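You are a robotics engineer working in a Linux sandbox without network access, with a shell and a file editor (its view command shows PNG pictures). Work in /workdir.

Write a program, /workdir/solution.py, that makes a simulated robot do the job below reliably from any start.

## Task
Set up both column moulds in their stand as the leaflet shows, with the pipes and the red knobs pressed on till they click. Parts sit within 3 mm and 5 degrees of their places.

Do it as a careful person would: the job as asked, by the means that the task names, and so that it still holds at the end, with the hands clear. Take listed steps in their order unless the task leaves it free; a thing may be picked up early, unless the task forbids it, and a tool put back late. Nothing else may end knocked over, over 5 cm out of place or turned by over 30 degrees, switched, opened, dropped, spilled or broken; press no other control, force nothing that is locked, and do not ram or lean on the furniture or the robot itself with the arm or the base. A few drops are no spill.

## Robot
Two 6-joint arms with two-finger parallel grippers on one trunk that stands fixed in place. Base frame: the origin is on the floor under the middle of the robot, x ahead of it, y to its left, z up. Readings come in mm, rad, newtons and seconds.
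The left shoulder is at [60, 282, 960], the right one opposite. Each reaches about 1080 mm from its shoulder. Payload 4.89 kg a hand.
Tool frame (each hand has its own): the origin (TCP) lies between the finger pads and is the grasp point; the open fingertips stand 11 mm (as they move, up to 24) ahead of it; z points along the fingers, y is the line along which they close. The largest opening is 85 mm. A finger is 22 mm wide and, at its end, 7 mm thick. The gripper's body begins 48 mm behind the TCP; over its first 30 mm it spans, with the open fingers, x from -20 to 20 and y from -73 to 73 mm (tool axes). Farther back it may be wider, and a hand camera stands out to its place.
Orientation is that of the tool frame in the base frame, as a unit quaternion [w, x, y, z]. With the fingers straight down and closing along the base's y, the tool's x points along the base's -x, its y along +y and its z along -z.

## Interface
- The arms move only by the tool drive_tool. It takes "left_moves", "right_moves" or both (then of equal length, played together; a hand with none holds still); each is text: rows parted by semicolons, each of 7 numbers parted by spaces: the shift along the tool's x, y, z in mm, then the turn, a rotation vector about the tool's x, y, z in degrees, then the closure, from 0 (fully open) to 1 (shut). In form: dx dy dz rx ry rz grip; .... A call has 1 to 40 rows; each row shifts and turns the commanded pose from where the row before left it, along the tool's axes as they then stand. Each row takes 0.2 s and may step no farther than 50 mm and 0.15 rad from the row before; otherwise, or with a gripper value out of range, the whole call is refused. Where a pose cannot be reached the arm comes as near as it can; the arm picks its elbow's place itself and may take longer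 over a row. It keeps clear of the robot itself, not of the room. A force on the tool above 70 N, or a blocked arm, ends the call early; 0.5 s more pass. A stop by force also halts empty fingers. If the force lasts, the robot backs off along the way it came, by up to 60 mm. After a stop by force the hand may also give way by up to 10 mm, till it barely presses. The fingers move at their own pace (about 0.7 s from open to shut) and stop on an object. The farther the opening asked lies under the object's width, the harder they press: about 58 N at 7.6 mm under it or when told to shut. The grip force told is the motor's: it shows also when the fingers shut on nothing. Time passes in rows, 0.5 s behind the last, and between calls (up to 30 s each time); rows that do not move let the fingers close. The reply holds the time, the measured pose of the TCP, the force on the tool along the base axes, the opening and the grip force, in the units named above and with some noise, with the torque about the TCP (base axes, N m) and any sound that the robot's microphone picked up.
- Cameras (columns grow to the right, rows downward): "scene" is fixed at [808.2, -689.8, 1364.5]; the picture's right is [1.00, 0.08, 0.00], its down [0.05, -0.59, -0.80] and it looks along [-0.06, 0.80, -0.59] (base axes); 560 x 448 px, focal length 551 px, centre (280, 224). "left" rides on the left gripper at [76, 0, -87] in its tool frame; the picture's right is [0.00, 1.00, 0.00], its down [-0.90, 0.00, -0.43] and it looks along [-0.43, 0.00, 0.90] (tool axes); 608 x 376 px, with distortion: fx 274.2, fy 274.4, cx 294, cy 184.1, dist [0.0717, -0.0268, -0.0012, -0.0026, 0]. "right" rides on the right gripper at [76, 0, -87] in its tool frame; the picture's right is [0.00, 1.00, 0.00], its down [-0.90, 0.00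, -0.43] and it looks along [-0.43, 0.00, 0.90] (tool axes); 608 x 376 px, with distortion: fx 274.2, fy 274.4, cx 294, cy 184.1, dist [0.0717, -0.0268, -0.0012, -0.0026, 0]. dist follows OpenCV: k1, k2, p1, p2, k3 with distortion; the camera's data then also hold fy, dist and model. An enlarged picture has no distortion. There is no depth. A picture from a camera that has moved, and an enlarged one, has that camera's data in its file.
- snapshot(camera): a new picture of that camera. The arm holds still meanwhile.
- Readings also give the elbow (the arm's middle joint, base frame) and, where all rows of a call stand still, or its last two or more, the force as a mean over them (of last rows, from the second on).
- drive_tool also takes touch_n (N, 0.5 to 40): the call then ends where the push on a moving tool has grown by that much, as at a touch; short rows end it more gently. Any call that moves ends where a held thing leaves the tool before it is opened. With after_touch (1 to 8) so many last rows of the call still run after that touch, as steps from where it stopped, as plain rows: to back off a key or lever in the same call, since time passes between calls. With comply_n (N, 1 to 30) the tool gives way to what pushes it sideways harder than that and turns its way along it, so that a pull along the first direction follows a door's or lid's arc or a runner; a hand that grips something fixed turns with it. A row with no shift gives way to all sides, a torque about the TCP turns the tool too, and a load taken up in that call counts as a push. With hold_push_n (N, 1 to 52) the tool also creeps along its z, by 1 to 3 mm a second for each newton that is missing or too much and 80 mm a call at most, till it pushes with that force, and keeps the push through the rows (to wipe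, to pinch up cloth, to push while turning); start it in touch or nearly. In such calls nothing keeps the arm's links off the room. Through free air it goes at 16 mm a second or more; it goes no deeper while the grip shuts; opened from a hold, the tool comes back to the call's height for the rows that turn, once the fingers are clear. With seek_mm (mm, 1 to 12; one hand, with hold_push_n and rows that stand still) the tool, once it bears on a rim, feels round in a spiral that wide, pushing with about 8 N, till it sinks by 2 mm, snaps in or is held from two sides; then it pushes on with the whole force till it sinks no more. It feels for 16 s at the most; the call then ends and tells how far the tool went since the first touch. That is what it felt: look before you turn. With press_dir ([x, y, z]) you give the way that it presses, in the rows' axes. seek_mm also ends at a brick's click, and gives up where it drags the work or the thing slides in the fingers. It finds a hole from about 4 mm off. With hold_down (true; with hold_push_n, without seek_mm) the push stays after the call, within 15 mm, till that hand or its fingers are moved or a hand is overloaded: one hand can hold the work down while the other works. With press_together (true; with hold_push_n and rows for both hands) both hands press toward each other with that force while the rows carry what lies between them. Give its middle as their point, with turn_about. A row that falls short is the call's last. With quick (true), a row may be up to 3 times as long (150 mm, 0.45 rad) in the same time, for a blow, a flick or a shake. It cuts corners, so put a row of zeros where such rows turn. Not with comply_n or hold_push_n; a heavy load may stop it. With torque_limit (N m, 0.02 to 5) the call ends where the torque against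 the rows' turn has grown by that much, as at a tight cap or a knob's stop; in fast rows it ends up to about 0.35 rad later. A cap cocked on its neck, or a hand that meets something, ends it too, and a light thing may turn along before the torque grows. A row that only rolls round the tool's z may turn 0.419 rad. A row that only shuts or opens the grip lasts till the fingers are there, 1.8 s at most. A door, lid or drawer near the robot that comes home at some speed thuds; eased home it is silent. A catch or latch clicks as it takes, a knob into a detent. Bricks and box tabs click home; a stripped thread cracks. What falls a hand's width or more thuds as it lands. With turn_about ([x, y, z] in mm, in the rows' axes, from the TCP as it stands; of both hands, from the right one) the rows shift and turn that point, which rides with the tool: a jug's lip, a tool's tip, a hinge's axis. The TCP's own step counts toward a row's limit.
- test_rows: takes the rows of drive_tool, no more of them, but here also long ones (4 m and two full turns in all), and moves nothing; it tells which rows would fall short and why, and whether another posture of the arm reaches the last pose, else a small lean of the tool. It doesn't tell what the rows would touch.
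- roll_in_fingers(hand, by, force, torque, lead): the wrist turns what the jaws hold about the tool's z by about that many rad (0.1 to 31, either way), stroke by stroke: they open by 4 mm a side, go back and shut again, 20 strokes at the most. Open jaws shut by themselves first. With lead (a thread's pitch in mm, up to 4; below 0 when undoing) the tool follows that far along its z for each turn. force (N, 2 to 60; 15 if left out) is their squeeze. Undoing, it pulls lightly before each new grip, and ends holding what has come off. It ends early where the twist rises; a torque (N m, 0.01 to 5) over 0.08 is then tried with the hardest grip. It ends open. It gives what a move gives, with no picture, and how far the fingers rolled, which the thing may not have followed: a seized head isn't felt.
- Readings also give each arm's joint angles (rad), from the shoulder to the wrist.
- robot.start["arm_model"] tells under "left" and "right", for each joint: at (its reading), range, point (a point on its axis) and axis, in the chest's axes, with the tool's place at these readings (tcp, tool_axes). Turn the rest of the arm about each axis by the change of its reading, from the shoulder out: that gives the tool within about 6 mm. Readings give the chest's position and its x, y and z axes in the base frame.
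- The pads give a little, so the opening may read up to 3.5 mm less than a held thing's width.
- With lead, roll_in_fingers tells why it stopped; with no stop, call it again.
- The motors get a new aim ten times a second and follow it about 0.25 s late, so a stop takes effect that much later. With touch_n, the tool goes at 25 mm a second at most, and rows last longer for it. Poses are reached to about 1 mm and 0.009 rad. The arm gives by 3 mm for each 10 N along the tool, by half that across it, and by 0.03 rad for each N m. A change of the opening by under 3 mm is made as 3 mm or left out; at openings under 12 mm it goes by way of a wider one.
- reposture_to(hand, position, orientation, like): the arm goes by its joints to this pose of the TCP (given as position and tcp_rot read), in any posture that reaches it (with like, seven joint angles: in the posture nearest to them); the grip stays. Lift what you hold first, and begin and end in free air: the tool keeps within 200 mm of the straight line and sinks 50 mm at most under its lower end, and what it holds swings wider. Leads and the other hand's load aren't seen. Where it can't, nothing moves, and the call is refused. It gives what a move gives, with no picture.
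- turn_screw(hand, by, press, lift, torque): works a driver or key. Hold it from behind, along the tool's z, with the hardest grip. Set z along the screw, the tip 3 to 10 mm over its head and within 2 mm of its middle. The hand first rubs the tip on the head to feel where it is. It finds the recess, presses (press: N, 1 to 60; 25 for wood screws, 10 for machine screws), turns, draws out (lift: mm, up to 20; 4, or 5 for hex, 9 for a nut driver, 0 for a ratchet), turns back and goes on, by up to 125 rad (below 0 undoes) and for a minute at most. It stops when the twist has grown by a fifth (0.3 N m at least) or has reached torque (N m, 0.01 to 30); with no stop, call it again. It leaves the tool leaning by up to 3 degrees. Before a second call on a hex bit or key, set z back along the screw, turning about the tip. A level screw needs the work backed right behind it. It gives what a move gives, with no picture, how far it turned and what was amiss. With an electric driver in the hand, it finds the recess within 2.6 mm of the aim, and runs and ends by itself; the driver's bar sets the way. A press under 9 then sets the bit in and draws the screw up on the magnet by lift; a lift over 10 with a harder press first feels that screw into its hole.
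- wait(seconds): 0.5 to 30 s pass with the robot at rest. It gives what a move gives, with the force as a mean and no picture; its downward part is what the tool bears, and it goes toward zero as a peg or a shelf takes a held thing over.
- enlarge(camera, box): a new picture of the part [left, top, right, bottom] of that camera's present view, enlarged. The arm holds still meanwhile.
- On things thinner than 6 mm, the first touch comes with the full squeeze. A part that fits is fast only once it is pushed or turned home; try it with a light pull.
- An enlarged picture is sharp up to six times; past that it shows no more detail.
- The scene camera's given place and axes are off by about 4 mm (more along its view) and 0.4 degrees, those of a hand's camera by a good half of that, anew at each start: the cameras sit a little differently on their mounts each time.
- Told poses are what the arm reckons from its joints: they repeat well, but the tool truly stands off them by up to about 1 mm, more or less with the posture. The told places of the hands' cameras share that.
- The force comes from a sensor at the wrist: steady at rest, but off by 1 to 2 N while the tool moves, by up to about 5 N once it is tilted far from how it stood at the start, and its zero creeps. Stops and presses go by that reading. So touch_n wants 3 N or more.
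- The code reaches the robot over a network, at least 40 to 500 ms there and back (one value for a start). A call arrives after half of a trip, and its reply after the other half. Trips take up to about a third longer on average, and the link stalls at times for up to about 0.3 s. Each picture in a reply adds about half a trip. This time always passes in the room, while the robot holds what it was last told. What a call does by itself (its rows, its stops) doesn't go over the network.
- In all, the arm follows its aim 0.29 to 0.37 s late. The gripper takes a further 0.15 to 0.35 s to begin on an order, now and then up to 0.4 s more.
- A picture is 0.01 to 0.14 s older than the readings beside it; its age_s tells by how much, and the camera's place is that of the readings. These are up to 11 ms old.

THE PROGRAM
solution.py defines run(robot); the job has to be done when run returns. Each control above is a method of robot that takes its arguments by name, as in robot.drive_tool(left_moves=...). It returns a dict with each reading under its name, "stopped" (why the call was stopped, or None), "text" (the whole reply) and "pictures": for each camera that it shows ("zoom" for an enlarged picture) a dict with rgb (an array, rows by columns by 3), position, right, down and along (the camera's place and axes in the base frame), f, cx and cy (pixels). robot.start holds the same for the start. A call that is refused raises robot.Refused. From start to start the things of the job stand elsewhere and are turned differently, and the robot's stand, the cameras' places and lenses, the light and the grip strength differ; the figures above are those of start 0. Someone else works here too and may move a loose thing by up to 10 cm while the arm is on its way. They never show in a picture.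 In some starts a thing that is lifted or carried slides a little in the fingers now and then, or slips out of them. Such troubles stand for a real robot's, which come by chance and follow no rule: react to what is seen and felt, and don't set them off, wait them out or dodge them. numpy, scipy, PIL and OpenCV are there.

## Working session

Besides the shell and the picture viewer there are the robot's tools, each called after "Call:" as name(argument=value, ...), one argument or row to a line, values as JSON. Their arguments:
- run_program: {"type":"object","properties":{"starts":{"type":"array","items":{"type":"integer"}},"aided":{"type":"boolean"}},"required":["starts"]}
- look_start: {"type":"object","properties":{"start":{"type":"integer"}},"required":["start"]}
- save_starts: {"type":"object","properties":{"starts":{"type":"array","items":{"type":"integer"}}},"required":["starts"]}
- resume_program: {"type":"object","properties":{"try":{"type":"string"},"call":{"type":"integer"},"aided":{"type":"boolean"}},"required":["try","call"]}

Start 0 reads:
time: 0.0
left_position: [628.7, 284.7, 997.9]
left_tcp_rot: [0.001, 0.0, 1.0, 0.0]
left_force: [0.0, 0.0, 0.0]
left_moment: [0.0, 0.0, 0.0]
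left_opening: 85.0
left_finger_force: 0.1
left_joint angles: [0.002, 0.237, 0.0, 1.681, 1.92, 1.571, 0.002]
left_elbow: [159.9, 412.9, 1373.0]
right_position: [592.1, -259.2, 1010.2]
right_tcp_rot: [0.0, 0.0, 1.0, 0.0]
right_force: [0.0, 0.0, 0.0]
right_moment: [0.0, 0.0, 0.0]
right_opening: 85.0
right_finger_force: 0.0
right_joint angles: [0.051, 0.162, 0.0, 1.738, 1.901, 1.571, 0.051]
right_elbow: [128.0, -410.0, 1379.1]
chest position: [-0.0, 0.1, 959.9]
chest axes: [[1.0, 0.0, 0.0], [0.0, 1.0, 0.0], [0.0, 0.0, 1.0]]
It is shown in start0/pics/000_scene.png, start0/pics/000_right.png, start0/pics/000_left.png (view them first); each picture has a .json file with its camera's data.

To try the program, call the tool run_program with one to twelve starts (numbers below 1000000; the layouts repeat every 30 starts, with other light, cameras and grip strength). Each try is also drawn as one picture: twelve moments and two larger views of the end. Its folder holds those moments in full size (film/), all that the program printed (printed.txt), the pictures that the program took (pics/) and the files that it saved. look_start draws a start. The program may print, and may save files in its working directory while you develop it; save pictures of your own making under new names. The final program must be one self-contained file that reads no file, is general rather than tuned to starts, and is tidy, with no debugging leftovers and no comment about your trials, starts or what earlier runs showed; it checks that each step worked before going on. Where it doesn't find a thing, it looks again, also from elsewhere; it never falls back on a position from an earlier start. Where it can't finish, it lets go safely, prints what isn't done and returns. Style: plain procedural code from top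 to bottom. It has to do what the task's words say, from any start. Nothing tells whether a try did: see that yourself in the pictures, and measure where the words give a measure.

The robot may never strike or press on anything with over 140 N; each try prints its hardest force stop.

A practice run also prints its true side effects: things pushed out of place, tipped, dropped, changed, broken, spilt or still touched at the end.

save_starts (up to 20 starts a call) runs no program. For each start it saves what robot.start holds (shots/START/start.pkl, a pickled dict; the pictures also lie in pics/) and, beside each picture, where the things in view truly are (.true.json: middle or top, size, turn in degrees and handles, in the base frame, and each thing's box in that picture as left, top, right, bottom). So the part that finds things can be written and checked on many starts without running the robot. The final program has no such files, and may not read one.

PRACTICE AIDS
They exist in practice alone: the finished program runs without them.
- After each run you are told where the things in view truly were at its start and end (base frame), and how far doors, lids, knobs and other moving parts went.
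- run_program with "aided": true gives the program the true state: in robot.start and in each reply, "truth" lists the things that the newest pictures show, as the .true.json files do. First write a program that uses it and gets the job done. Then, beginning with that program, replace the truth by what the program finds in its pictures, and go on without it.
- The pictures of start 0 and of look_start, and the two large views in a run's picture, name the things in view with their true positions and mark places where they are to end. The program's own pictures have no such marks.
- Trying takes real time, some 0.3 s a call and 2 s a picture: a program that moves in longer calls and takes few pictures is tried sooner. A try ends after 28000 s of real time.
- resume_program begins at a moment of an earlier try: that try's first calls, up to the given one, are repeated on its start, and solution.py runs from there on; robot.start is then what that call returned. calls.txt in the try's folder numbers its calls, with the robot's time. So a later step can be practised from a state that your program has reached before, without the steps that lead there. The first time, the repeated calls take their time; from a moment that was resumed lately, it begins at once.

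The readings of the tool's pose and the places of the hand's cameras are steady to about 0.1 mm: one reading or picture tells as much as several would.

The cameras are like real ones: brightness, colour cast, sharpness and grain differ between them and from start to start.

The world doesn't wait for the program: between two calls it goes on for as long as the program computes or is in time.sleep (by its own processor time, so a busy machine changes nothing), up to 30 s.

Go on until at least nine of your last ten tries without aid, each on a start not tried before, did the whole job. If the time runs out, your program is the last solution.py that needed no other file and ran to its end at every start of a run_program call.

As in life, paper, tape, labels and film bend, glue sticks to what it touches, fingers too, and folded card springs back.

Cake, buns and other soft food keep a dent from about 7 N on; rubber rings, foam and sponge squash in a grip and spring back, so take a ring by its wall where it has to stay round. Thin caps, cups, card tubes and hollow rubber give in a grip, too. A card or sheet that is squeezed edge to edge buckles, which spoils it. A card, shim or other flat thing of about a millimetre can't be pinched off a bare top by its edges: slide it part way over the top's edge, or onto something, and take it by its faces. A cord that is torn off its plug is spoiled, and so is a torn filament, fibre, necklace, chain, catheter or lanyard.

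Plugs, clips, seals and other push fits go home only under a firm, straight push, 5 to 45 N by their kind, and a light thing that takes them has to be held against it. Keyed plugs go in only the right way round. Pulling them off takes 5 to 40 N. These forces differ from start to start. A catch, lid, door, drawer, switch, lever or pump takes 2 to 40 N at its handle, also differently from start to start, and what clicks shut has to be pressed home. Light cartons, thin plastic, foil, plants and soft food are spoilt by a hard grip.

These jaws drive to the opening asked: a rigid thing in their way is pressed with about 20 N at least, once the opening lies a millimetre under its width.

```bash
cd /workdir; ls -laR . | head -50; cat start0/pics/*.json; nproc; free -g; python3 -c "import cv2, numpy, scipy; print(cv2.__version__, numpy.__version__, scipy.__version__)"
```

```text
.:
total 16
drwxr-xr-x  4 agent agent 4096 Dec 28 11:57 .
drwxr-xr-x 22 root  root  4096 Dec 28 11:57 ..
drwxr-xr-x  2 agent agent 4096 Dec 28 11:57 pics
drwxr-xr-x  3 agent agent 4096 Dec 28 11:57 start0

./pics:
total 8
drwxr-xr-x 2 agent agent 4096 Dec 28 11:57 .
drwxr-xr-x 4 agent agent 4096 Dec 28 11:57 ..

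./start0:
total 12
drwxr-xr-x 3 agent agent 4096 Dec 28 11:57 .
drwxr-xr-x 4 agent agent 4096 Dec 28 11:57 ..
drwxr-xr-x 2 agent agent 4096 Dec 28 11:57 pics

./start0/pics:
total 976
drwxr-xr-x 2 agent agent   4096 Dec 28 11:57 .
drwxr-xr-x 3 agent agent   4096 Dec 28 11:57 ..
-rw-r--r-- 1 agent agent    273 Jan  1  1970 000_left.json
-rw-r--r-- 1 agent agent 281874 Jan  1  1970 000_left.png
-rw-r--r-- 1 agent agent    271 Jan  1  1970 000_right.json
-rw-r--r-- 1 agent agent 306643 Jan  1  1970 000_right.png
-rw-r--r-- 1 agent agent    195 Jan  1  1970 000_scene.json
-rw-r--r-- 1 agent agent 389093 Jan  1  1970 000_scene.png
{"position": [552.6, 284.6, 1084.7], "right": [-0.0004, 1.0, 0.0005], "down": [0.9023, 0.0001, 0.4311], "along": [0.4311, 0.0006, -0.9023], "f": 274.2, "cx": 294.0, "cy": 184.1, "fy": 274.4, "dist": [0.0717, -0.0268, -0.0012, -0.0026, 0], "model": "radial", "age_s": 0.051}{"position": [516.6, -260.4, 1097.6], "right": [0.0007, 1.0, 0.0009], "down": [0.903, -0.001, 0.4297], "along": [0.4297, 0.0006, -0.903], "f": 274.2, "cx": 294.0, "cy": 184.1, "fy": 274.4, "dist": [0.0717, -0.0268, -0.0012, -0.0026, 0], "model": "radial", "age_s": 0.019}{"position": [808.2, -689.8, 1364.5], "right": [0.9969, 0.0785, 0.0], "down": [0.0466, -0.592, -0.8046], "along": [-0.0632, 0.8021, -0.5939], "f": 551.3, "cx": 280.0, "cy": 224.0, "age_s": 0.029}2
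               total        used        free      shared  buff/cache   available
Mem:               3           0           3           0           0           3
Swap:              0           0           0
4.12.0 2.3.5 1.16.1
```

View /workdir/start0/pics/000_scene.png

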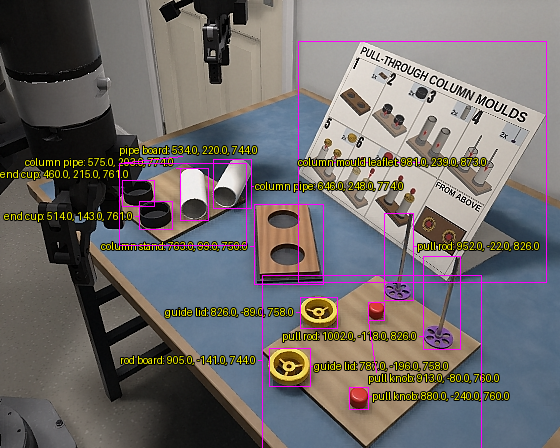

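View /workdir/start0/pics/000_right.png

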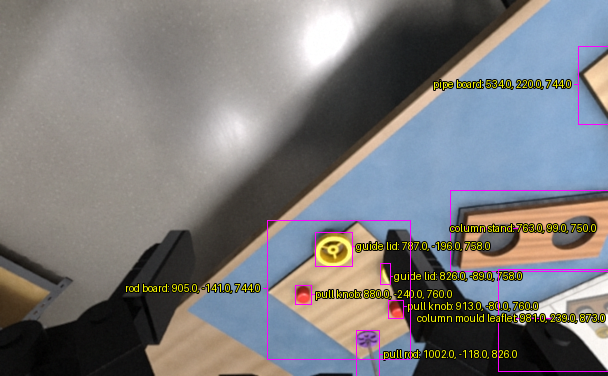

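View /workdir/start0/pics/000_left.png

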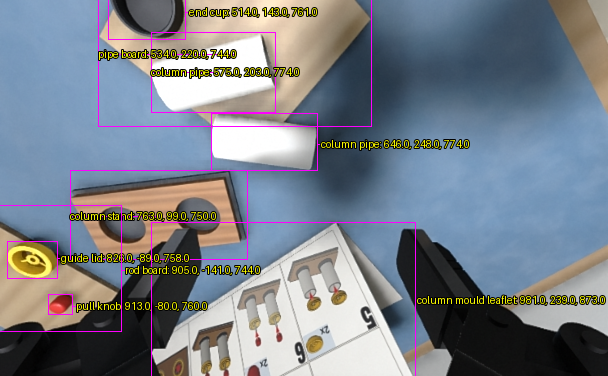

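Call:
save_starts(
  starts=[0,1,2,3,4,5,6,7,8,9,10,11,12,13,14,15,16,17,18,19],
)

```text
shots/0: start.pkl, pics/000_scene.true.json, pics/000_right.true.json, pics/000_left.true.json
shots/1: start.pkl, pics/000_scene.true.json, pics/000_right.true.json, pics/000_left.true.json
shots/2: start.pkl, pics/000_scene.true.json, pics/000_right.true.json, pics/000_left.true.json
shots/3: start.pkl, pics/000_scene.true.json, pics/000_right.true.json, pics/000_left.true.json
shots/4: start.pkl, pics/000_scene.true.json, pics/000_right.true.json, pics/000_left.true.json
shots/5: start.pkl, pics/000_scene.true.json, pics/000_right.true.json, pics/000_left.true.json
shots/6: start.pkl, pics/000_scene.true.json, pics/000_right.true.json, pics/000_left.true.json
shots/7: start.pkl, pics/000_scene.true.json, pics/000_right.true.json, pics/000_left.true.json
shots/8: start.pkl, pics/000_scene.true.json, pics/000_right.true.json, pics/000_left.true.json
shots/9: start.pkl, pics/000_scene.true.json, pics/000_right.true.json, pics/000_left.true.json
shots/10: start.pkl, pics/000_scene.true.json, pics/000_right.true.json, pics/000_left.true.json
shots/11: start.pkl, pics/000_scene.true.json, pics/000_right.true.json, pics/000_left.true.json
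shots/12: start.pkl, pics/000_scene.true.json, pics/000_right.true.json, pics/000_left.true.json
shots/13: start.pkl, pics/000_scene.true.json, pics/000_right.true.json, pics/000_left.true.json
shots/14: start.pkl, pics/000_scene.true.json, pics/000_right.true.json, pics/000_left.true.json
shots/15: start.pkl, pics/000_scene.true.json, pics/000_right.true.json, pics/000_left.true.json
shots/16: start.pkl, pics/000_scene.true.json, pics/000_right.true.json, pics/000_left.true.json
shots/17: start.pkl, pics/000_scene.true.json, pics/000_right.true.json, pics/000_left.true.json
shots/18: start.pkl, pics/000_scene.true.json, pics/000_right.true.json, pics/000_left.true.json
shots/19: start.pkl, pics/000_scene.true.json, pics/000_right.true.json, pics/000_left.true.json
```

```bash
cd /workdir; cat > solution.py <<'EOF'
def run(robot):
    print(robot.start.keys())
    print(robot.start["text"])
    print(robot.start["arm_model"])
    print(robot.start.get("truth"))
    for box in ([295,35,555,285],[330,50,440,140],[400,70,520,190],[300,120,420,220],[380,150,500,270],[110,150,260,250],[250,195,330,290],[260,280,400,420],[370,200,480,360]):
        r = robot.enlarge(camera="scene", box=box)
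        print(r["text"])
        print({k:(v.shape if k=='rgb' else v) for k,v in r["pictures"]["zoom"].items()})
    r = robot.snapshot(camera="left")
    print(r)
EOF
```

```text
(no output)
```

Call:
run_program(
  starts=[0],
  aided=true,
)

```text
start 0: the program ran to its end; ended at 1 s after 10 calls; force stops 0; side effects: none; picture: runs/002_start0/film.png
truly, at the start (base frame, mm): column stand middle [763.0, 99.0, 750.0], turned 98.0 degrees; end cup middle [460.0, 215.0, 761.0], turned -41.0 degrees; pull rod middle [952.0, -22.0, 826.0], turned 161.0 degrees; guide lid middle [826.0, -89.0, 758.0], turned -48.0 degrees; end cup middle [514.0, 143.0, 761.0], turned 138.0 degrees; pull rod middle [1002.0, -118.0, 826.0], turned -45.0 degrees; guide lid middle [787.0, -196.0, 758.0], turned 45.0 degrees; column pipe middle [646.0, 248.0, 774.0], turned -5.0 degrees; pull knob middle [913.0, -80.0, 760.0], turned 70.0 degrees; column pipe middle [575.0, 203.0, 774.0], turned 13.0 degrees; pull knob middle [880.0, -240.0, 760.0], turned 135.0 degrees; pipe board middle [534.0, 220.0, 744.0], turned -41.0 degrees; column mould leaflet middle [981.0, 239.0, 873.0], turned -51.0 degrees; rod board middle [905.0, -141.0, 744.0], turned -45.0 degrees
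truly, at the end (base frame, mm): column stand middle [763.0, 99.0, 750.0], turned 98.0 degrees; end cup middle [460.0, 215.0, 761.0], turned -41.0 degrees; pull rod middle [952.0, -22.0, 826.0], turned 161.0 degrees; guide lid middle [826.0, -89.0, 758.0], turned -48.0 degrees; end cup middle [514.0, 143.0, 761.0], turned 138.0 degrees; pull rod middle [1002.0, -118.0, 826.0], turned -45.0 degrees; guide lid middle [787.0, -196.0, 758.0], turned 45.0 degrees; column pipe middle [646.0, 248.0, 774.0], turned -5.0 degrees; pull knob middle [913.0, -80.0, 760.0], turned 70.0 degrees; column pipe middle [575.0, 203.0, 774.0], turned 13.0 degrees; pull knob middle [880.0, -240.0, 760.0], turned 135.0 degrees; pipe board middle [534.0, 220.0, 744.0], turned -41.0 degrees; column mould leaflet middle [981.0, 239.0, 873.0], turned -51.0 degrees; rod board middle [905.0, -141.0, 744.0], turned -45.0 degrees
58.0], 'size': [56.0, 56.0, 18.0], 'yaw': 45.0, 'tilt': 0, 'foot_top_z': [749.0, 767.0]}, {'name': 'column pipe', 'centre': [646.0, 248.0, 774.0], 'size': [50.0, 50.0, 110.0], 'yaw': -5.0, 'tilt': 91, 'foot_top_z': [744.0, 804.0]}, {'name': 'pull knob', 'centre': [913.0, -80.0, 760.0], 'size': [24.0, 24.0, 22.0], 'yaw': 70.0, 'tilt': 0, 'foot_top_z': [749.0, 771.0]}, {'name': 'column pipe', 'centre': [575.0, 203.0, 774.0], 'size': [50.0, 50.0, 110.0], 'yaw': 13.0, 'tilt': 90, 'foot_top_z': [743.0, 805.0]}, {'name': 'pull knob', 'centre': [880.0, -240.0, 760.0], 'size': [24.0, 24.0, 22.0], 'yaw': 135.0, 'tilt': 0, 'foot_top_z': [749.0, 771.0]}, {'name': 'pipe board', 'centre': [534.0, 220.0, 744.0], 'size': [200.0, 200.0, 9.0], 'yaw': -41.0, 'tilt': 0, 'foot_top_z': [740.0, 749.0]}, {'name': 'column mould leaflet', 'centre': [981.0, 239.0, 873.0], 'size': [420.0, 193.0, 265.0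], 'yaw': -51.0, 'tilt': 0, 'foot_top_z': [740.0, 1005.0]}, {'name': 'rod board', 'centre': [905.0, -141.0, 744.0], 'size': [200.0, 250.0, 9.0], 'yaw': -45.0, 'tilt': 0, 'foot_top_z': [740.0, 749.0]}], 'pictures': {'left': {'position': array([ 552.6,  284.6, 1084.7]), 'right': array([-4.e-04,  1.e+00,  5.e-04]), 'down': array([9.023e-01, 1.000e-04, 4.311e-01]), 'along': array([ 4.311e-01,  6.000e-04, -9.023e-01]), 'f': 274.2, 'cx': 294.0, 'cy': 184.1, 'fy': 274.4, 'dist': array([ 0.0717, -0.0268, -0.0012, -0.0026,  0.    ]), 'model': 'radial', 'age_s': 0.048, 'rgb': array([[[134, 167, 201],
        [131, 164, 199],
        [130, 164, 198],
        ...,
        [174, 167, 154],
        [173, 167, 153],
        [174, 168, 153]],

       [[134, 166, 201],
        [132, 164, 200],
        [131, 165, 199],
        ...,
        [174, 168, 154],
        [175, 169, 154],
        [176, 170, 154]],

       [[132, 165, 200],
        [132, 165, 200],
        [132, 165, 200],
        ...,
        [174, 168, 155],
        [174, 168, 155],
        [176, 170, 156]],

       ...,

       [[ 27,  28,  29],
        [ 27,  27,  29],
        [ 26,  26,  29],
        ...,
        [ 23,  25,  24],
        [ 24,  25,  25],
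        [ 25,  25,  25]],

       [[ 27,  26,  28],
        [ 27,  26,  28],
        [ 27,  27,  28],
        ...,
        [ 22,  23,  23],
        [ 21,  23,  23],
        [ 21,  22,  22]],

       [[ 27,  25,  27],
        [ 27,  26,  28],
        [ 27,  27,  28],
        ...,
        [ 23,  24,  24],
        [ 22,  23,  24],
        [ 22,  23,  23]]], shape=(376, 608, 3), dtype=uint8)}}}
```

```bash
cd /workdir; ls -R runs | head -70; head -c 7000 runs/002_start0/printed.txt; echo; cat shots/0/pics/000_scene.true.json
```

```text
runs:
002_start0

runs/002_start0:
calls.txt
film
film.png
pics
printed.txt
solution.py

runs/002_start0/film:
00_0s.png
01_0s.png
02_0s.png
03_0s.png
04_0s.png
05_0s.png
06_1s.png
07_1s.png
08_1s.png
09_1s.png
10_1s.png
11_1s.png

runs/002_start0/pics:
000_left.json
000_left.png
000_right.json
000_right.png
000_scene.json
000_scene.png
001_zoom.json
001_zoom.png
002_zoom.json
002_zoom.png
003_zoom.json
003_zoom.png
004_zoom.json
004_zoom.png
005_zoom.json
005_zoom.png
006_zoom.json
006_zoom.png
007_zoom.json
007_zoom.png
008_zoom.json
008_zoom.png
009_zoom.json
009_zoom.png
010_left.json
010_left.png
dict_keys(['stopped', 'text', 'time', 'left_position', 'left_tcp_rot', 'left_force', 'left_moment', 'left_opening', 'left_finger_force', 'left_joint angles', 'left_elbow', 'right_position', 'right_tcp_rot', 'right_force', 'right_moment', 'right_opening', 'right_finger_force', 'right_joint angles', 'right_elbow', 'chest position', 'chest axes', 'truth', 'pictures', 'arm_model'])
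time: 0.0
left_position: [628.7, 284.7, 997.9]
left_tcp_rot: [0.001, 0.0, 1.0, 0.0]
left_force: [0.0, 0.0, 0.0]
left_moment: [0.0, 0.0, 0.0]
left_opening: 85.0
left_finger_force: 0.1
left_joint angles: [0.002, 0.237, 0.0, 1.681, 1.92, 1.571, 0.002]
left_elbow: [159.9, 412.9, 1373.0]
right_position: [592.1, -259.2, 1010.2]
right_tcp_rot: [0.0, 0.0, 1.0, 0.0]
right_force: [0.0, 0.0, 0.0]
right_moment: [0.0, 0.0, 0.0]
right_opening: 85.0
right_finger_force: 0.0
right_joint angles: [0.051, 0.162, 0.0, 1.738, 1.901, 1.571, 0.051]
right_elbow: [128.0, -410.0, 1379.1]
chest position: [-0.0, 0.1, 959.9]
chest axes: [[1.0, 0.0, 0.0], [0.0, 1.0, 0.0], [0.0, 0.0, 1.0]]
{'left': {'at': [0.00227, 0.23806, 0.0, 1.68005, 1.91951, 1.57097, 0.00227], 'range': [[-2.96706, 2.96706], [-1.65806, 1.95477], [0.0, 0.0], [0.03491, 2.86234], [-1.15192, 4.76475], [-2.96706, 2.96706], [-3.05433, 3.05433]], 'point': [[60.0, 420.0, 0.0], [59.7, 282.0, 0.0], [59.7, 282.0, 0.0], [160.2, 412.8, 413.0], [528.8, 411.9, 279.6], [528.5, 284.9, 279.6], [628.7, 284.7, 179.7]], 'axis': [[0.0, 0.0, -1.0], [0.0023, 1.0, 0.0], [0.0, 0.0, 0.0], [0.0023, 1.0, 0.0], [-0.0023, -1.0, 0.0], [1.0, -0.0023, 0.0014], [-0.0014, -0.0002, 1.0]], 'slides': [False, False, False, False, False, False, False], 'tcp': [628.8, 284.8, 37.6], 'tool_axes': [[-1.0, -0.0001, -0.0014], [-0.0001, 1.0, 0.0002], [0.0014, 0.0002, -1.0]]}, 'right': {'at': [0.04992, 0.16249, 0.0, 1.73852, 1.90084, 1.57027, 0.05044], 'range': [[-2.96706, 2.96706], [-1.65806, 1.95477], [0.0, 0.0], [0.03491, 2.86234], [-1.15192, 4.76475], [-2.96706, 2.96706], [-3.05433, 3.05433]], 'point': [[60.0, -420.0, 0.0], [53.1, -282.2, 0.0], [53.1, -282.2, 0.0], [128.3, -409.6, 419.4], [498.7, -391.1, 292.4], [492.3, -264.3, 292.4], [592.2, -259.2, 192.4]], 'axis': [[0.0,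 0.0, 1.0], [-0.0498, 0.9988, 0.0], [0.0, 0.0, 0.0], [-0.0498, 0.9988, 0.0], [0.0498, -0.9988, 0.0], [-0.9988, -0.0498, 0.0], [0.0, 0.0004, -1.0]], 'slides': [False, False, False, False, False, False, False], 'tcp': [592.2, -259.2, 50.3], 'tool_axes': [[-1.0, 0.0006, 0.0], [0.0006, 1.0, 0.0004], [0.0, 0.0004, -1.0]]}}
[{'name': 'column stand', 'centre': [763.0, 99.0, 750.0], 'size': [210.0, 110.0, 20.0], 'yaw': 98.0, 'tilt': 0, 'foot_top_z': [740.0, 760.0]}, {'name': 'end cup', 'centre': [460.0, 215.0, 761.0], 'size': [58.0, 58.0, 25.0], 'yaw': -41.0, 'tilt': 0, 'foot_top_z': [749.0, 774.0]}, {'name': 'pull rod', 'centre': [952.0, -22.0, 826.0], 'size': [42.0, 42.0, 155.0], 'yaw': 161.0, 'tilt': 0, 'foot_top_z': [749.0, 904.0]}, {'name': 'guide lid', 'centre': [826.0, -89.0, 758.0], 'size': [56.0, 56.0, 18.0], 'yaw': -48.0, 'tilt': 0, 'foot_top_z': [749.0, 767.0]}, {'name': 'end cup', 'centre': [514.0, 143.0, 761.0], 'size': [58.0, 58.0, 25.0], 'yaw': 138.0, 'tilt': 0, 'foot_top_z': [749.0, 774.0]}, {'name': 'pull rod', 'centre': [1002.0, -118.0, 826.0], 'size': [42.0, 42.0, 155.0], 'yaw': -45.0, 'tilt': 0, 'foot_top_z': [749.0, 904.0]}, {'name': 'guide lid', 'centre': [787.0, -196.0, 758.0], 'size': [56.0, 56.0, 18.0], 'yaw': 45.0, 'tilt': 0, 'foot_top_z': [749.0, 767.0]}, {'name': 'column pipe', 'centre': [646.0, 248.0, 774.0], 'size': [50.0, 50.0, 110.0], 'yaw': -5.0, 'tilt': 91, 'foot_top_z': [744.0, 804.0]}, {'name': 'pull knob', 'centre': [913.0, -80.0, 760.0], 'size': [24.0, 24.0, 22.0], 'yaw': 70.0, 'tilt': 0, 'foot_top_z': [749.0, 771.0]}, {'name': 'column pipe', 'centre': [575.0, 203.0, 774.0], 'size': [50.0, 50.0, 110.0], 'yaw': 13.0, 'tilt': 90, 'foot_top_z': [743.0, 805.0]}, {'name': 'pull knob', 'centre': [880.0, -240.0, 760.0], 'size': [24.0, 24.0, 22.0],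 'yaw': 135.0, 'tilt': 0, 'foot_top_z': [749.0, 771.0]}, {'name': 'pipe board', 'centre': [534.0, 220.0, 744.0], 'size': [200.0, 200.0, 9.0], 'yaw': -41.0, 'tilt': 0, 'foot_top_z': [740.0, 749.0]}, {'name': 'column mould leaflet', 'centre': [981.0, 239.0, 873.0], 'size': [420.0, 193.0, 265.0], 'yaw': -51.0, 'tilt': 0, 'foot_top_z': [740.0, 1005.0]}, {'name': 'rod board', 'centre': [905.0, -141.0, 744.0], 'size': [200.0, 250.0, 9.0], 'yaw': -45.0, 'tilt': 0, 'foot_top_z': [740.0, 749.0]}]
1.79 times; it has an f, cx and cy of its own
{'position': array([ 808.2, -689.8, 1364.5]), 'right': array([0.9969, 0.0785, 0.    ]), 'down': array([ 0.0466, -0.592 , -0.8046]), 'along': array([-0.0632,  0.8021, -0.5939]), 'f': 988.0, 'cx': 58.2, 'cy': 338.7, 'age_s': 0.019, 'rgb': (448, 560, 3)}
4.98 times; it has an f, cx and cy of its own
{'position': array([ 808.2, -689.8, 1364.5]), 'right': array([0.9969, 0.0785, 0.    ]), 'down': array([ 0.0466, -0.592 , -0.8046]), 'along': array([-0.0632,  0.8021, -0.5939]), 'f': 2744.5, 'cx': -242.7, 'cy': 866.1, 'age_s': 0.049, 'rgb': (448, 560, 3)}
3.73 times; it has an f, cx and cy of its own
{'position': array([ 808.2, -689.8, 1364.5]), 'right': array([0.9969, 0.0785, 0.    ]), 'down': array([ 0.0466, -0.592 , -0.8046]), 'along': array([-0.0632,  0.8021, -0.5939]), 'f': 2058.4, 'cx': -392.0, 'cy': 574.9, 'age_s': 0.026, 'rgb': (448, 560, 3)}
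4.48 times; it has an f, cx and cy of its own
{'position': array([ 808.2, -689.8, 1364.5]), 'right': array([0.9969, 0.0785, 0.    ]), 'down': array([ 0.0466, -0.592 , -0.8046]), 'along': array([-0.0632,  0.8021, -0.5939]), 'f': 2470.0, 'cx': -78.4, 'cy': 465.9, 'age_s': 0.033, 'rgb': (448, 560, 3)}
3.73 times; it has an f, cx and cy of its own
{'position': array([ 808.2, -689.8, 1364.5]), 'right': array([0.9969, 0.0785, 0.    ]), 'down': array([ 0.0466, -0.592 , -0.8046]), 'along': array([-0.0632,  0.8021, -0.5939]), 'f': 2058.4, 'cx': -317.3, 'cy': 276.3, 'age_s': 0.05, 'rgb': (448, 560, 3)}
3.73 times; it has an f, cx and cy of its own
{'position': array([ 808.2, -689.8, 1364.5]), 'right': array([0.9969, 0.0785, 0.    ]), 'down': array([ 0.0466, -0.592 , -0.8046]), 'along': array([-0.0632,  0.8021, -0.5939]), 'f': 2058.4, 'cx': 634.7, 'cy': 313.6, 'age_s': 0.024, 'rgb': (448, 560, 3)}
4.72 times; it has an f, cx and cy of its own
{'position': array([ 808.2, -689.8, 1364.5]), 'right': array([0.9969, 0.0785, 0.    ]), 'down': array([ 0.0466, -0.592 , -0.8046]), 'along': array([-0.0632,  0.8021, -0.5939]), 'f': 2600.0, 'cx': 232.8, 'cy': 136.8, 'age_s': 0.044, 'rgb': (448, 560, 3)}
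3.20 times; it has an f, cx and cy of its own
{'position': array([ 808.2, -689.8, 1364.5]), 'right': array([0.9969, 0.0785, 0.    ]), 'down': array([ 0.0466, -0.592 , -0.8046]), 'along': array([-0.0632,  0.8021, -0.5939]), 'f': 1764.3, 'cx': 120.0, 'cy': -179.2, 'age_s': 0.031, 'rgb': (448, 560, 3)}
2.80 times; it has an f, cx and cy of its own
{'position': array([ 808.2, -689.8, 1364.5]), 'right': array([0.9969, 0.0785, 0
{"time_s": 0.0, "things": [{"name": "column stand", "centre": [763.0, 99.0, 750.0], "size": [210.0, 110.0, 20.0], "yaw": 98.0, "tilt": 0, "foot_top_z": [740.0, 760.0], "box": [254, 204, 323, 284]}, {"name": "end cup", "centre": [460.0, 215.0, 761.0], "size": [58.0, 58.0, 25.0], "yaw": -41.0, "tilt": 0, "foot_top_z": [749.0, 774.0], "box": [122, 180, 154, 206]}, {"name": "pull rod", "centre": [952.0, -22.0, 826.0], "size": [42.0, 42.0, 155.0], "yaw": 161.0, "tilt": 0, "foot_top_z": [749.0, 904.0], "box": [384, 213, 413, 300]}, {"name": "guide lid", "centre": [826.0, -89.0, 758.0], "size": [56.0, 56.0, 18.0], "yaw": -48.0, "tilt": 0, "foot_top_z": [749.0, 767.0], "box": [300, 297, 337, 328]}, {"name": "end cup", "centre": [514.0, 143.0, 761.0], "size": [58.0, 58.0, 25.0], "yaw": 138.0, "tilt": 0, "foot_top_z": [749.0, 774.0], "box": [139, 201, 172, 229]}, {"name": "pull rod", "centre": [1002.0, -118.0, 826.0], "size": [42.0, 42.0, 155.0], "yaw": -45.0, "tilt": 0, "foot_top_z": [749.0, 904.0], "box": [423, 256, 460, 349]}, {"name": "guide lid", "centre": [787.0, -196.0, 758.0], "size": [56.0, 56.0, 18.0], "yaw": 45.0, "tilt": 0, "foot_top_z": [749.0, 767.0], "box": [269, 348, 310, 386]}, {"name": "column pipe", "centre": [646.0, 248.0, 774.0], "size": [50.0, 50.0, 110.0], "yaw": -5.0, "tilt": 91, "foot_top_z": [744.0, 804.0], "box": [213, 159, 251, 208]},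 {"name": "pull knob", "centre": [913.0, -80.0, 760.0], "size": [24.0, 24.0, 22.0], "yaw": 70.0, "tilt": 0, "foot_top_z": [749.0, 771.0], "box": [368, 302, 384, 320]}, {"name": "column pipe", "centre": [575.0, 203.0, 774.0], "size": [50.0, 50.0, 110.0], "yaw": 13.0, "tilt": 90, "foot_top_z": [743.0, 805.0], "box": [180, 168, 208, 220]}, {"name": "pull knob", "centre": [880.0, -240.0, 760.0], "size": [24.0, 24.0, 22.0], "yaw": 135.0, "tilt": 0, "foot_top_z": [749.0, 771.0], "box": [349, 387, 368, 409]}, {"name": "pipe board", "centre": [534.0, 220.0, 744.0], "size": [200.0, 200.0, 9.0], "yaw": -41.0, "tilt": 0, "foot_top_z": [740.0, 749.0], "box": [119, 163, 246, 245]}, {"name": "column mould leaflet", "centre": [981.0, 239.0, 873.0], "size": [420.0, 193.0, 265.0], "yaw": -51.0, "tilt": 0, "foot_top_z": [740.0, 1005.0], "box": [298, 41, 546, 282]}, {"name": "rod board", "centre": [905.0, -141.0, 744.0], "size": [200.0, 250.0, 9.0], "yaw": -45.0, "tilt": 0, "foot_top_z": [740.0, 749.0], "box": [262, 275, 481, 448]}]}
```

View /workdir/runs/002_start0/pics/001_zoom.png

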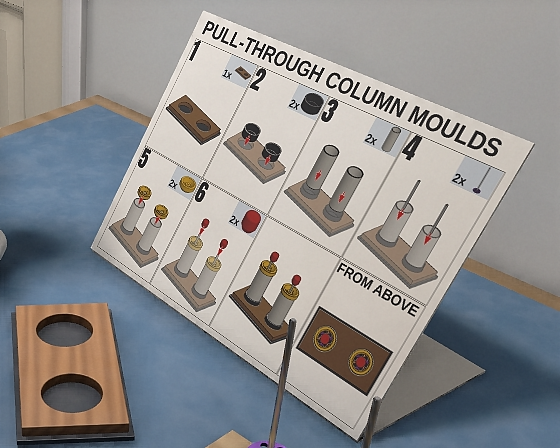

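```bash
cd /workdir; mkdir -p tmp; cat > mont.py <<'EOF'
import sys, numpy as np
from PIL import Image
out=sys.argv[1]; cols=int(sys.argv[2]); sc=float(sys.argv[3]); fs=sys.argv[4:]
ims=[Image.open(f).convert('RGB') for f in fs]
ims=[i.resize((int(i.width*sc),int(i.height*sc)),Image.LANCZOS) for i in ims]
w=max(i.width for i in ims); h=max(i.height for i in ims)
rows=(len(ims)+cols-1)//cols
M=Image.new('RGB',(w*cols,h*rows))
for k,i in enumerate(ims): M.paste(i,((k%cols)*w,(k//cols)*h))
M.save(out)
EOF
P=runs/002_start0/pics; python3 mont.py tmp/a.png 2 1.3 $P/00[2-5]_zoom.png; python3 mont.py tmp/b.png 2 1.3 $P/00[6-9]_zoom.png
```

```text
(no output)
```

View /workdir/tmp/a.png

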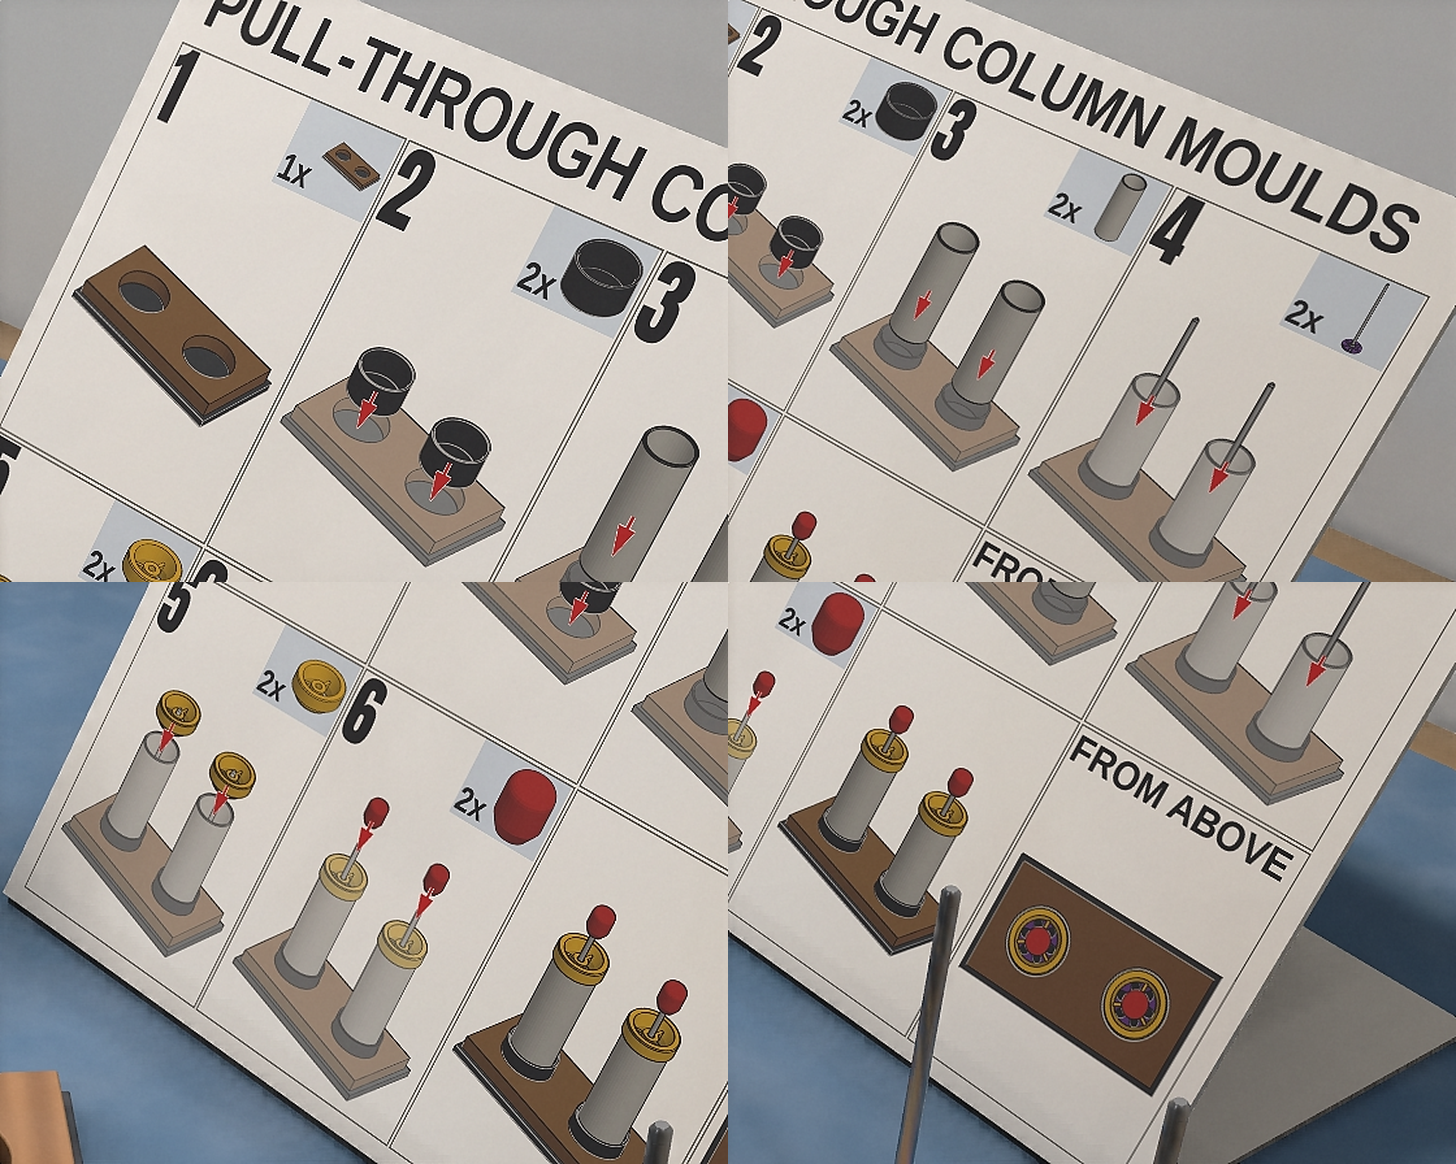

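View /workdir/tmp/b.png

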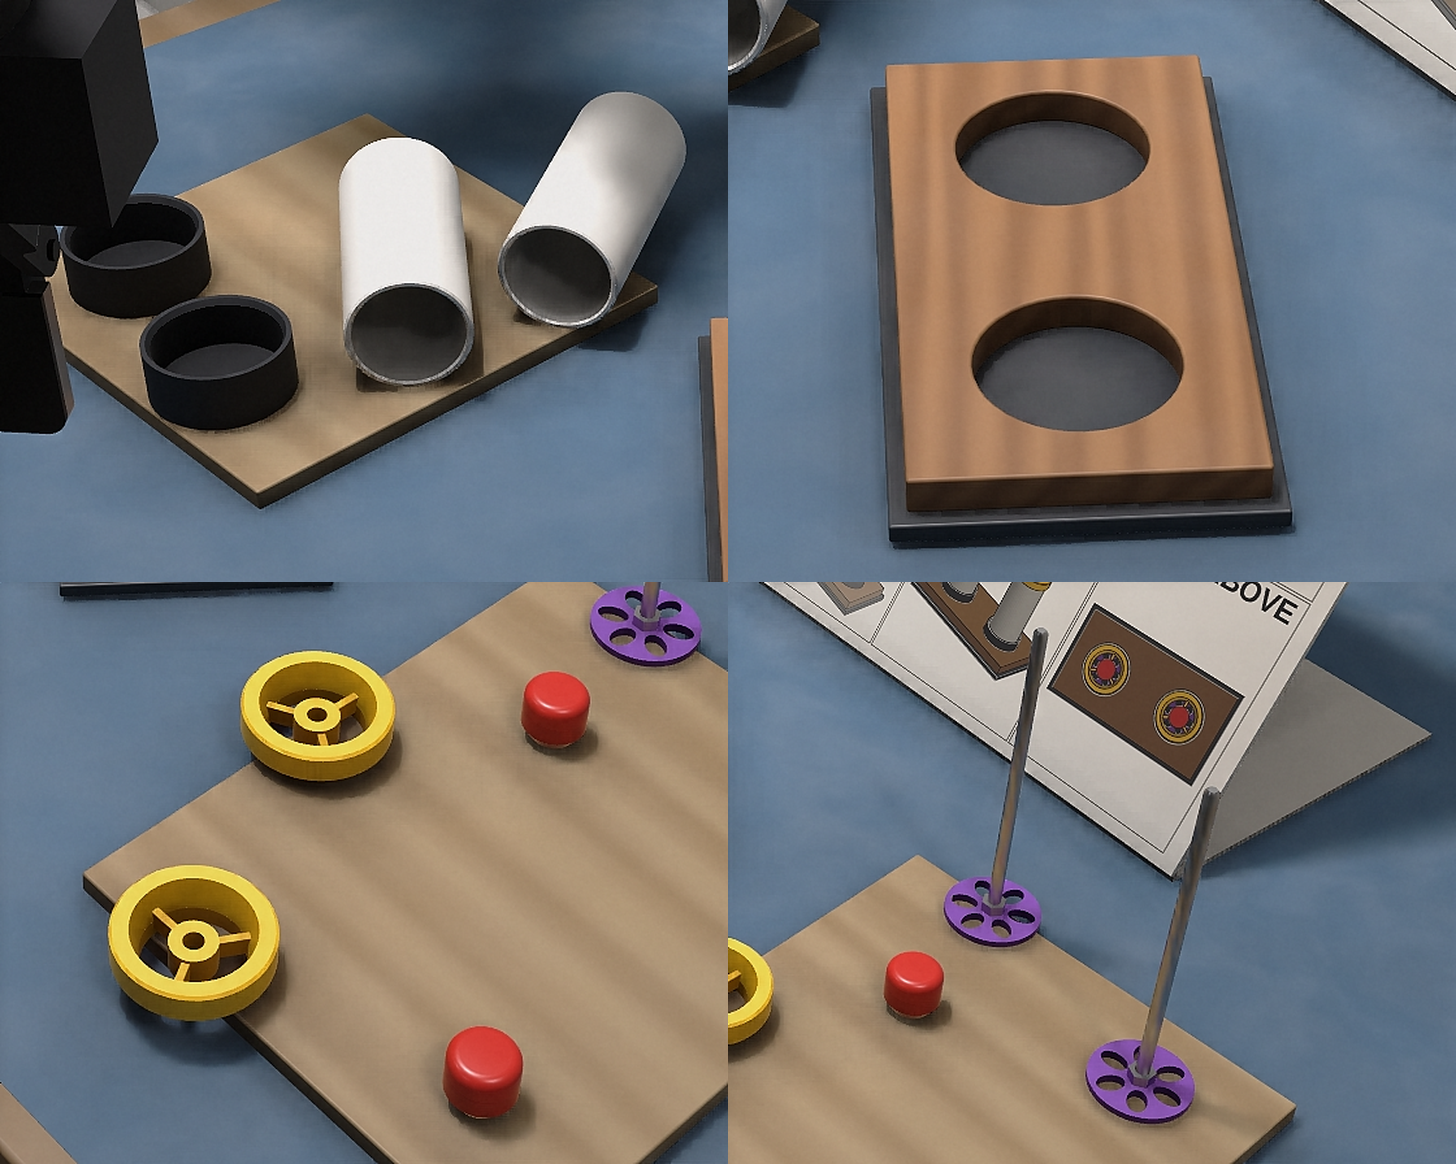

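```bash
cd /workdir; ls shots/1 shots/1/pics; python3 mont.py tmp/a.png 3 1 $(for i in 1 2 3 4 5 6 7 8 9; do echo shots/$i/pics/000_scene.png; done); python3 mont.py tmp/b.png 3 1 $(for i in 10 11 12 13 14 15 16 17 18; do echo shots/$i/pics/000_scene.png; done)
cat > summ.py <<'EOF'
import json,pickle,numpy as np
for s in range(20):
    st=pickle.load(open(f'shots/{s}/start.pkl','rb'))
    T={}
    for c in ['scene','left','right']:
        for t in json.load(open(f'shots/{s}/pics/000_{c}.true.json'))['things']:
            T[(t['name'],tuple(t['centre']))]=t
    print('start',s,'cam',st['pictures']['scene']['position'],st['pictures']['scene']['along'],st['pictures']['scene']['f'],'L',st['left_position'],'R',st['right_position'],st['chest position'])
    o={}
    for k,t in sorted(T.items()):
        o.setdefault(t['name'],[]).append(f"{[int(x) for x in t['centre']]} y{t['yaw']:.0f}"+(f" t{t['tilt']}" if t['tilt'] else ''))
    print('   ', ' | '.join(k.split()[-1]+': '+', '.join(v) for k,v in o.items()))
    if s==0: sz={t['name']:t['size'] for t in T.values()}
    for t in T.values():
        if t['size']!=sz[t['name']]: print('    size',t['name'],t['size'])
EOF
python3 summ.py
```

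```text
shots/1:
pics
start.pkl

shots/1/pics:
000_left.json
000_left.png
000_left.true.json
000_right.json
000_right.png
000_right.true.json
000_scene.json
000_scene.png
000_scene.true.json
start 0 cam [ 808.2 -689.8 1364.5] [-0.0632  0.8021 -0.5939] 551.3 L [628.7, 284.7, 997.9] R [592.1, -259.2, 1010.2] [-0.0, 0.1, 959.9]
    leaflet: [981, 239, 873] y-51 | pipe: [575, 203, 774] y13 t90, [646, 248, 774] y-5 t91 | stand: [763, 99, 750] y98 | cup: [460, 215, 761] y-41, [514, 143, 761] y138 | lid: [787, -196, 758] y45, [826, -89, 758] y-48 | board: [534, 220, 744] y-41 | knob: [880, -240, 760] y135, [913, -80, 760] y70 | rod: [952, -22, 826] y161, [1002, -118, 826] y-45 | board: [905, -141, 744] y-45
start 1 cam [  82.7  839.3 1227.8] [ 0.3573 -0.8276 -0.4329] 547.1 L [605.8, 161.3, 1047.6] R [616.1, -339.5, 1057.6] [0.1, -0.1, 959.8]Traceback (most recent call last):
  File "/workdir/summ.py", line 11, in <module>
    o.setdefault(t['name'],[]).append(f"{[int(x) for x in t['centre']]} y{t['yaw']:.0f}"+(f" t{t['tilt']}" if t['tilt'] else ''))
                                                                          ~^^^^^^^
KeyError: 'yaw'
```

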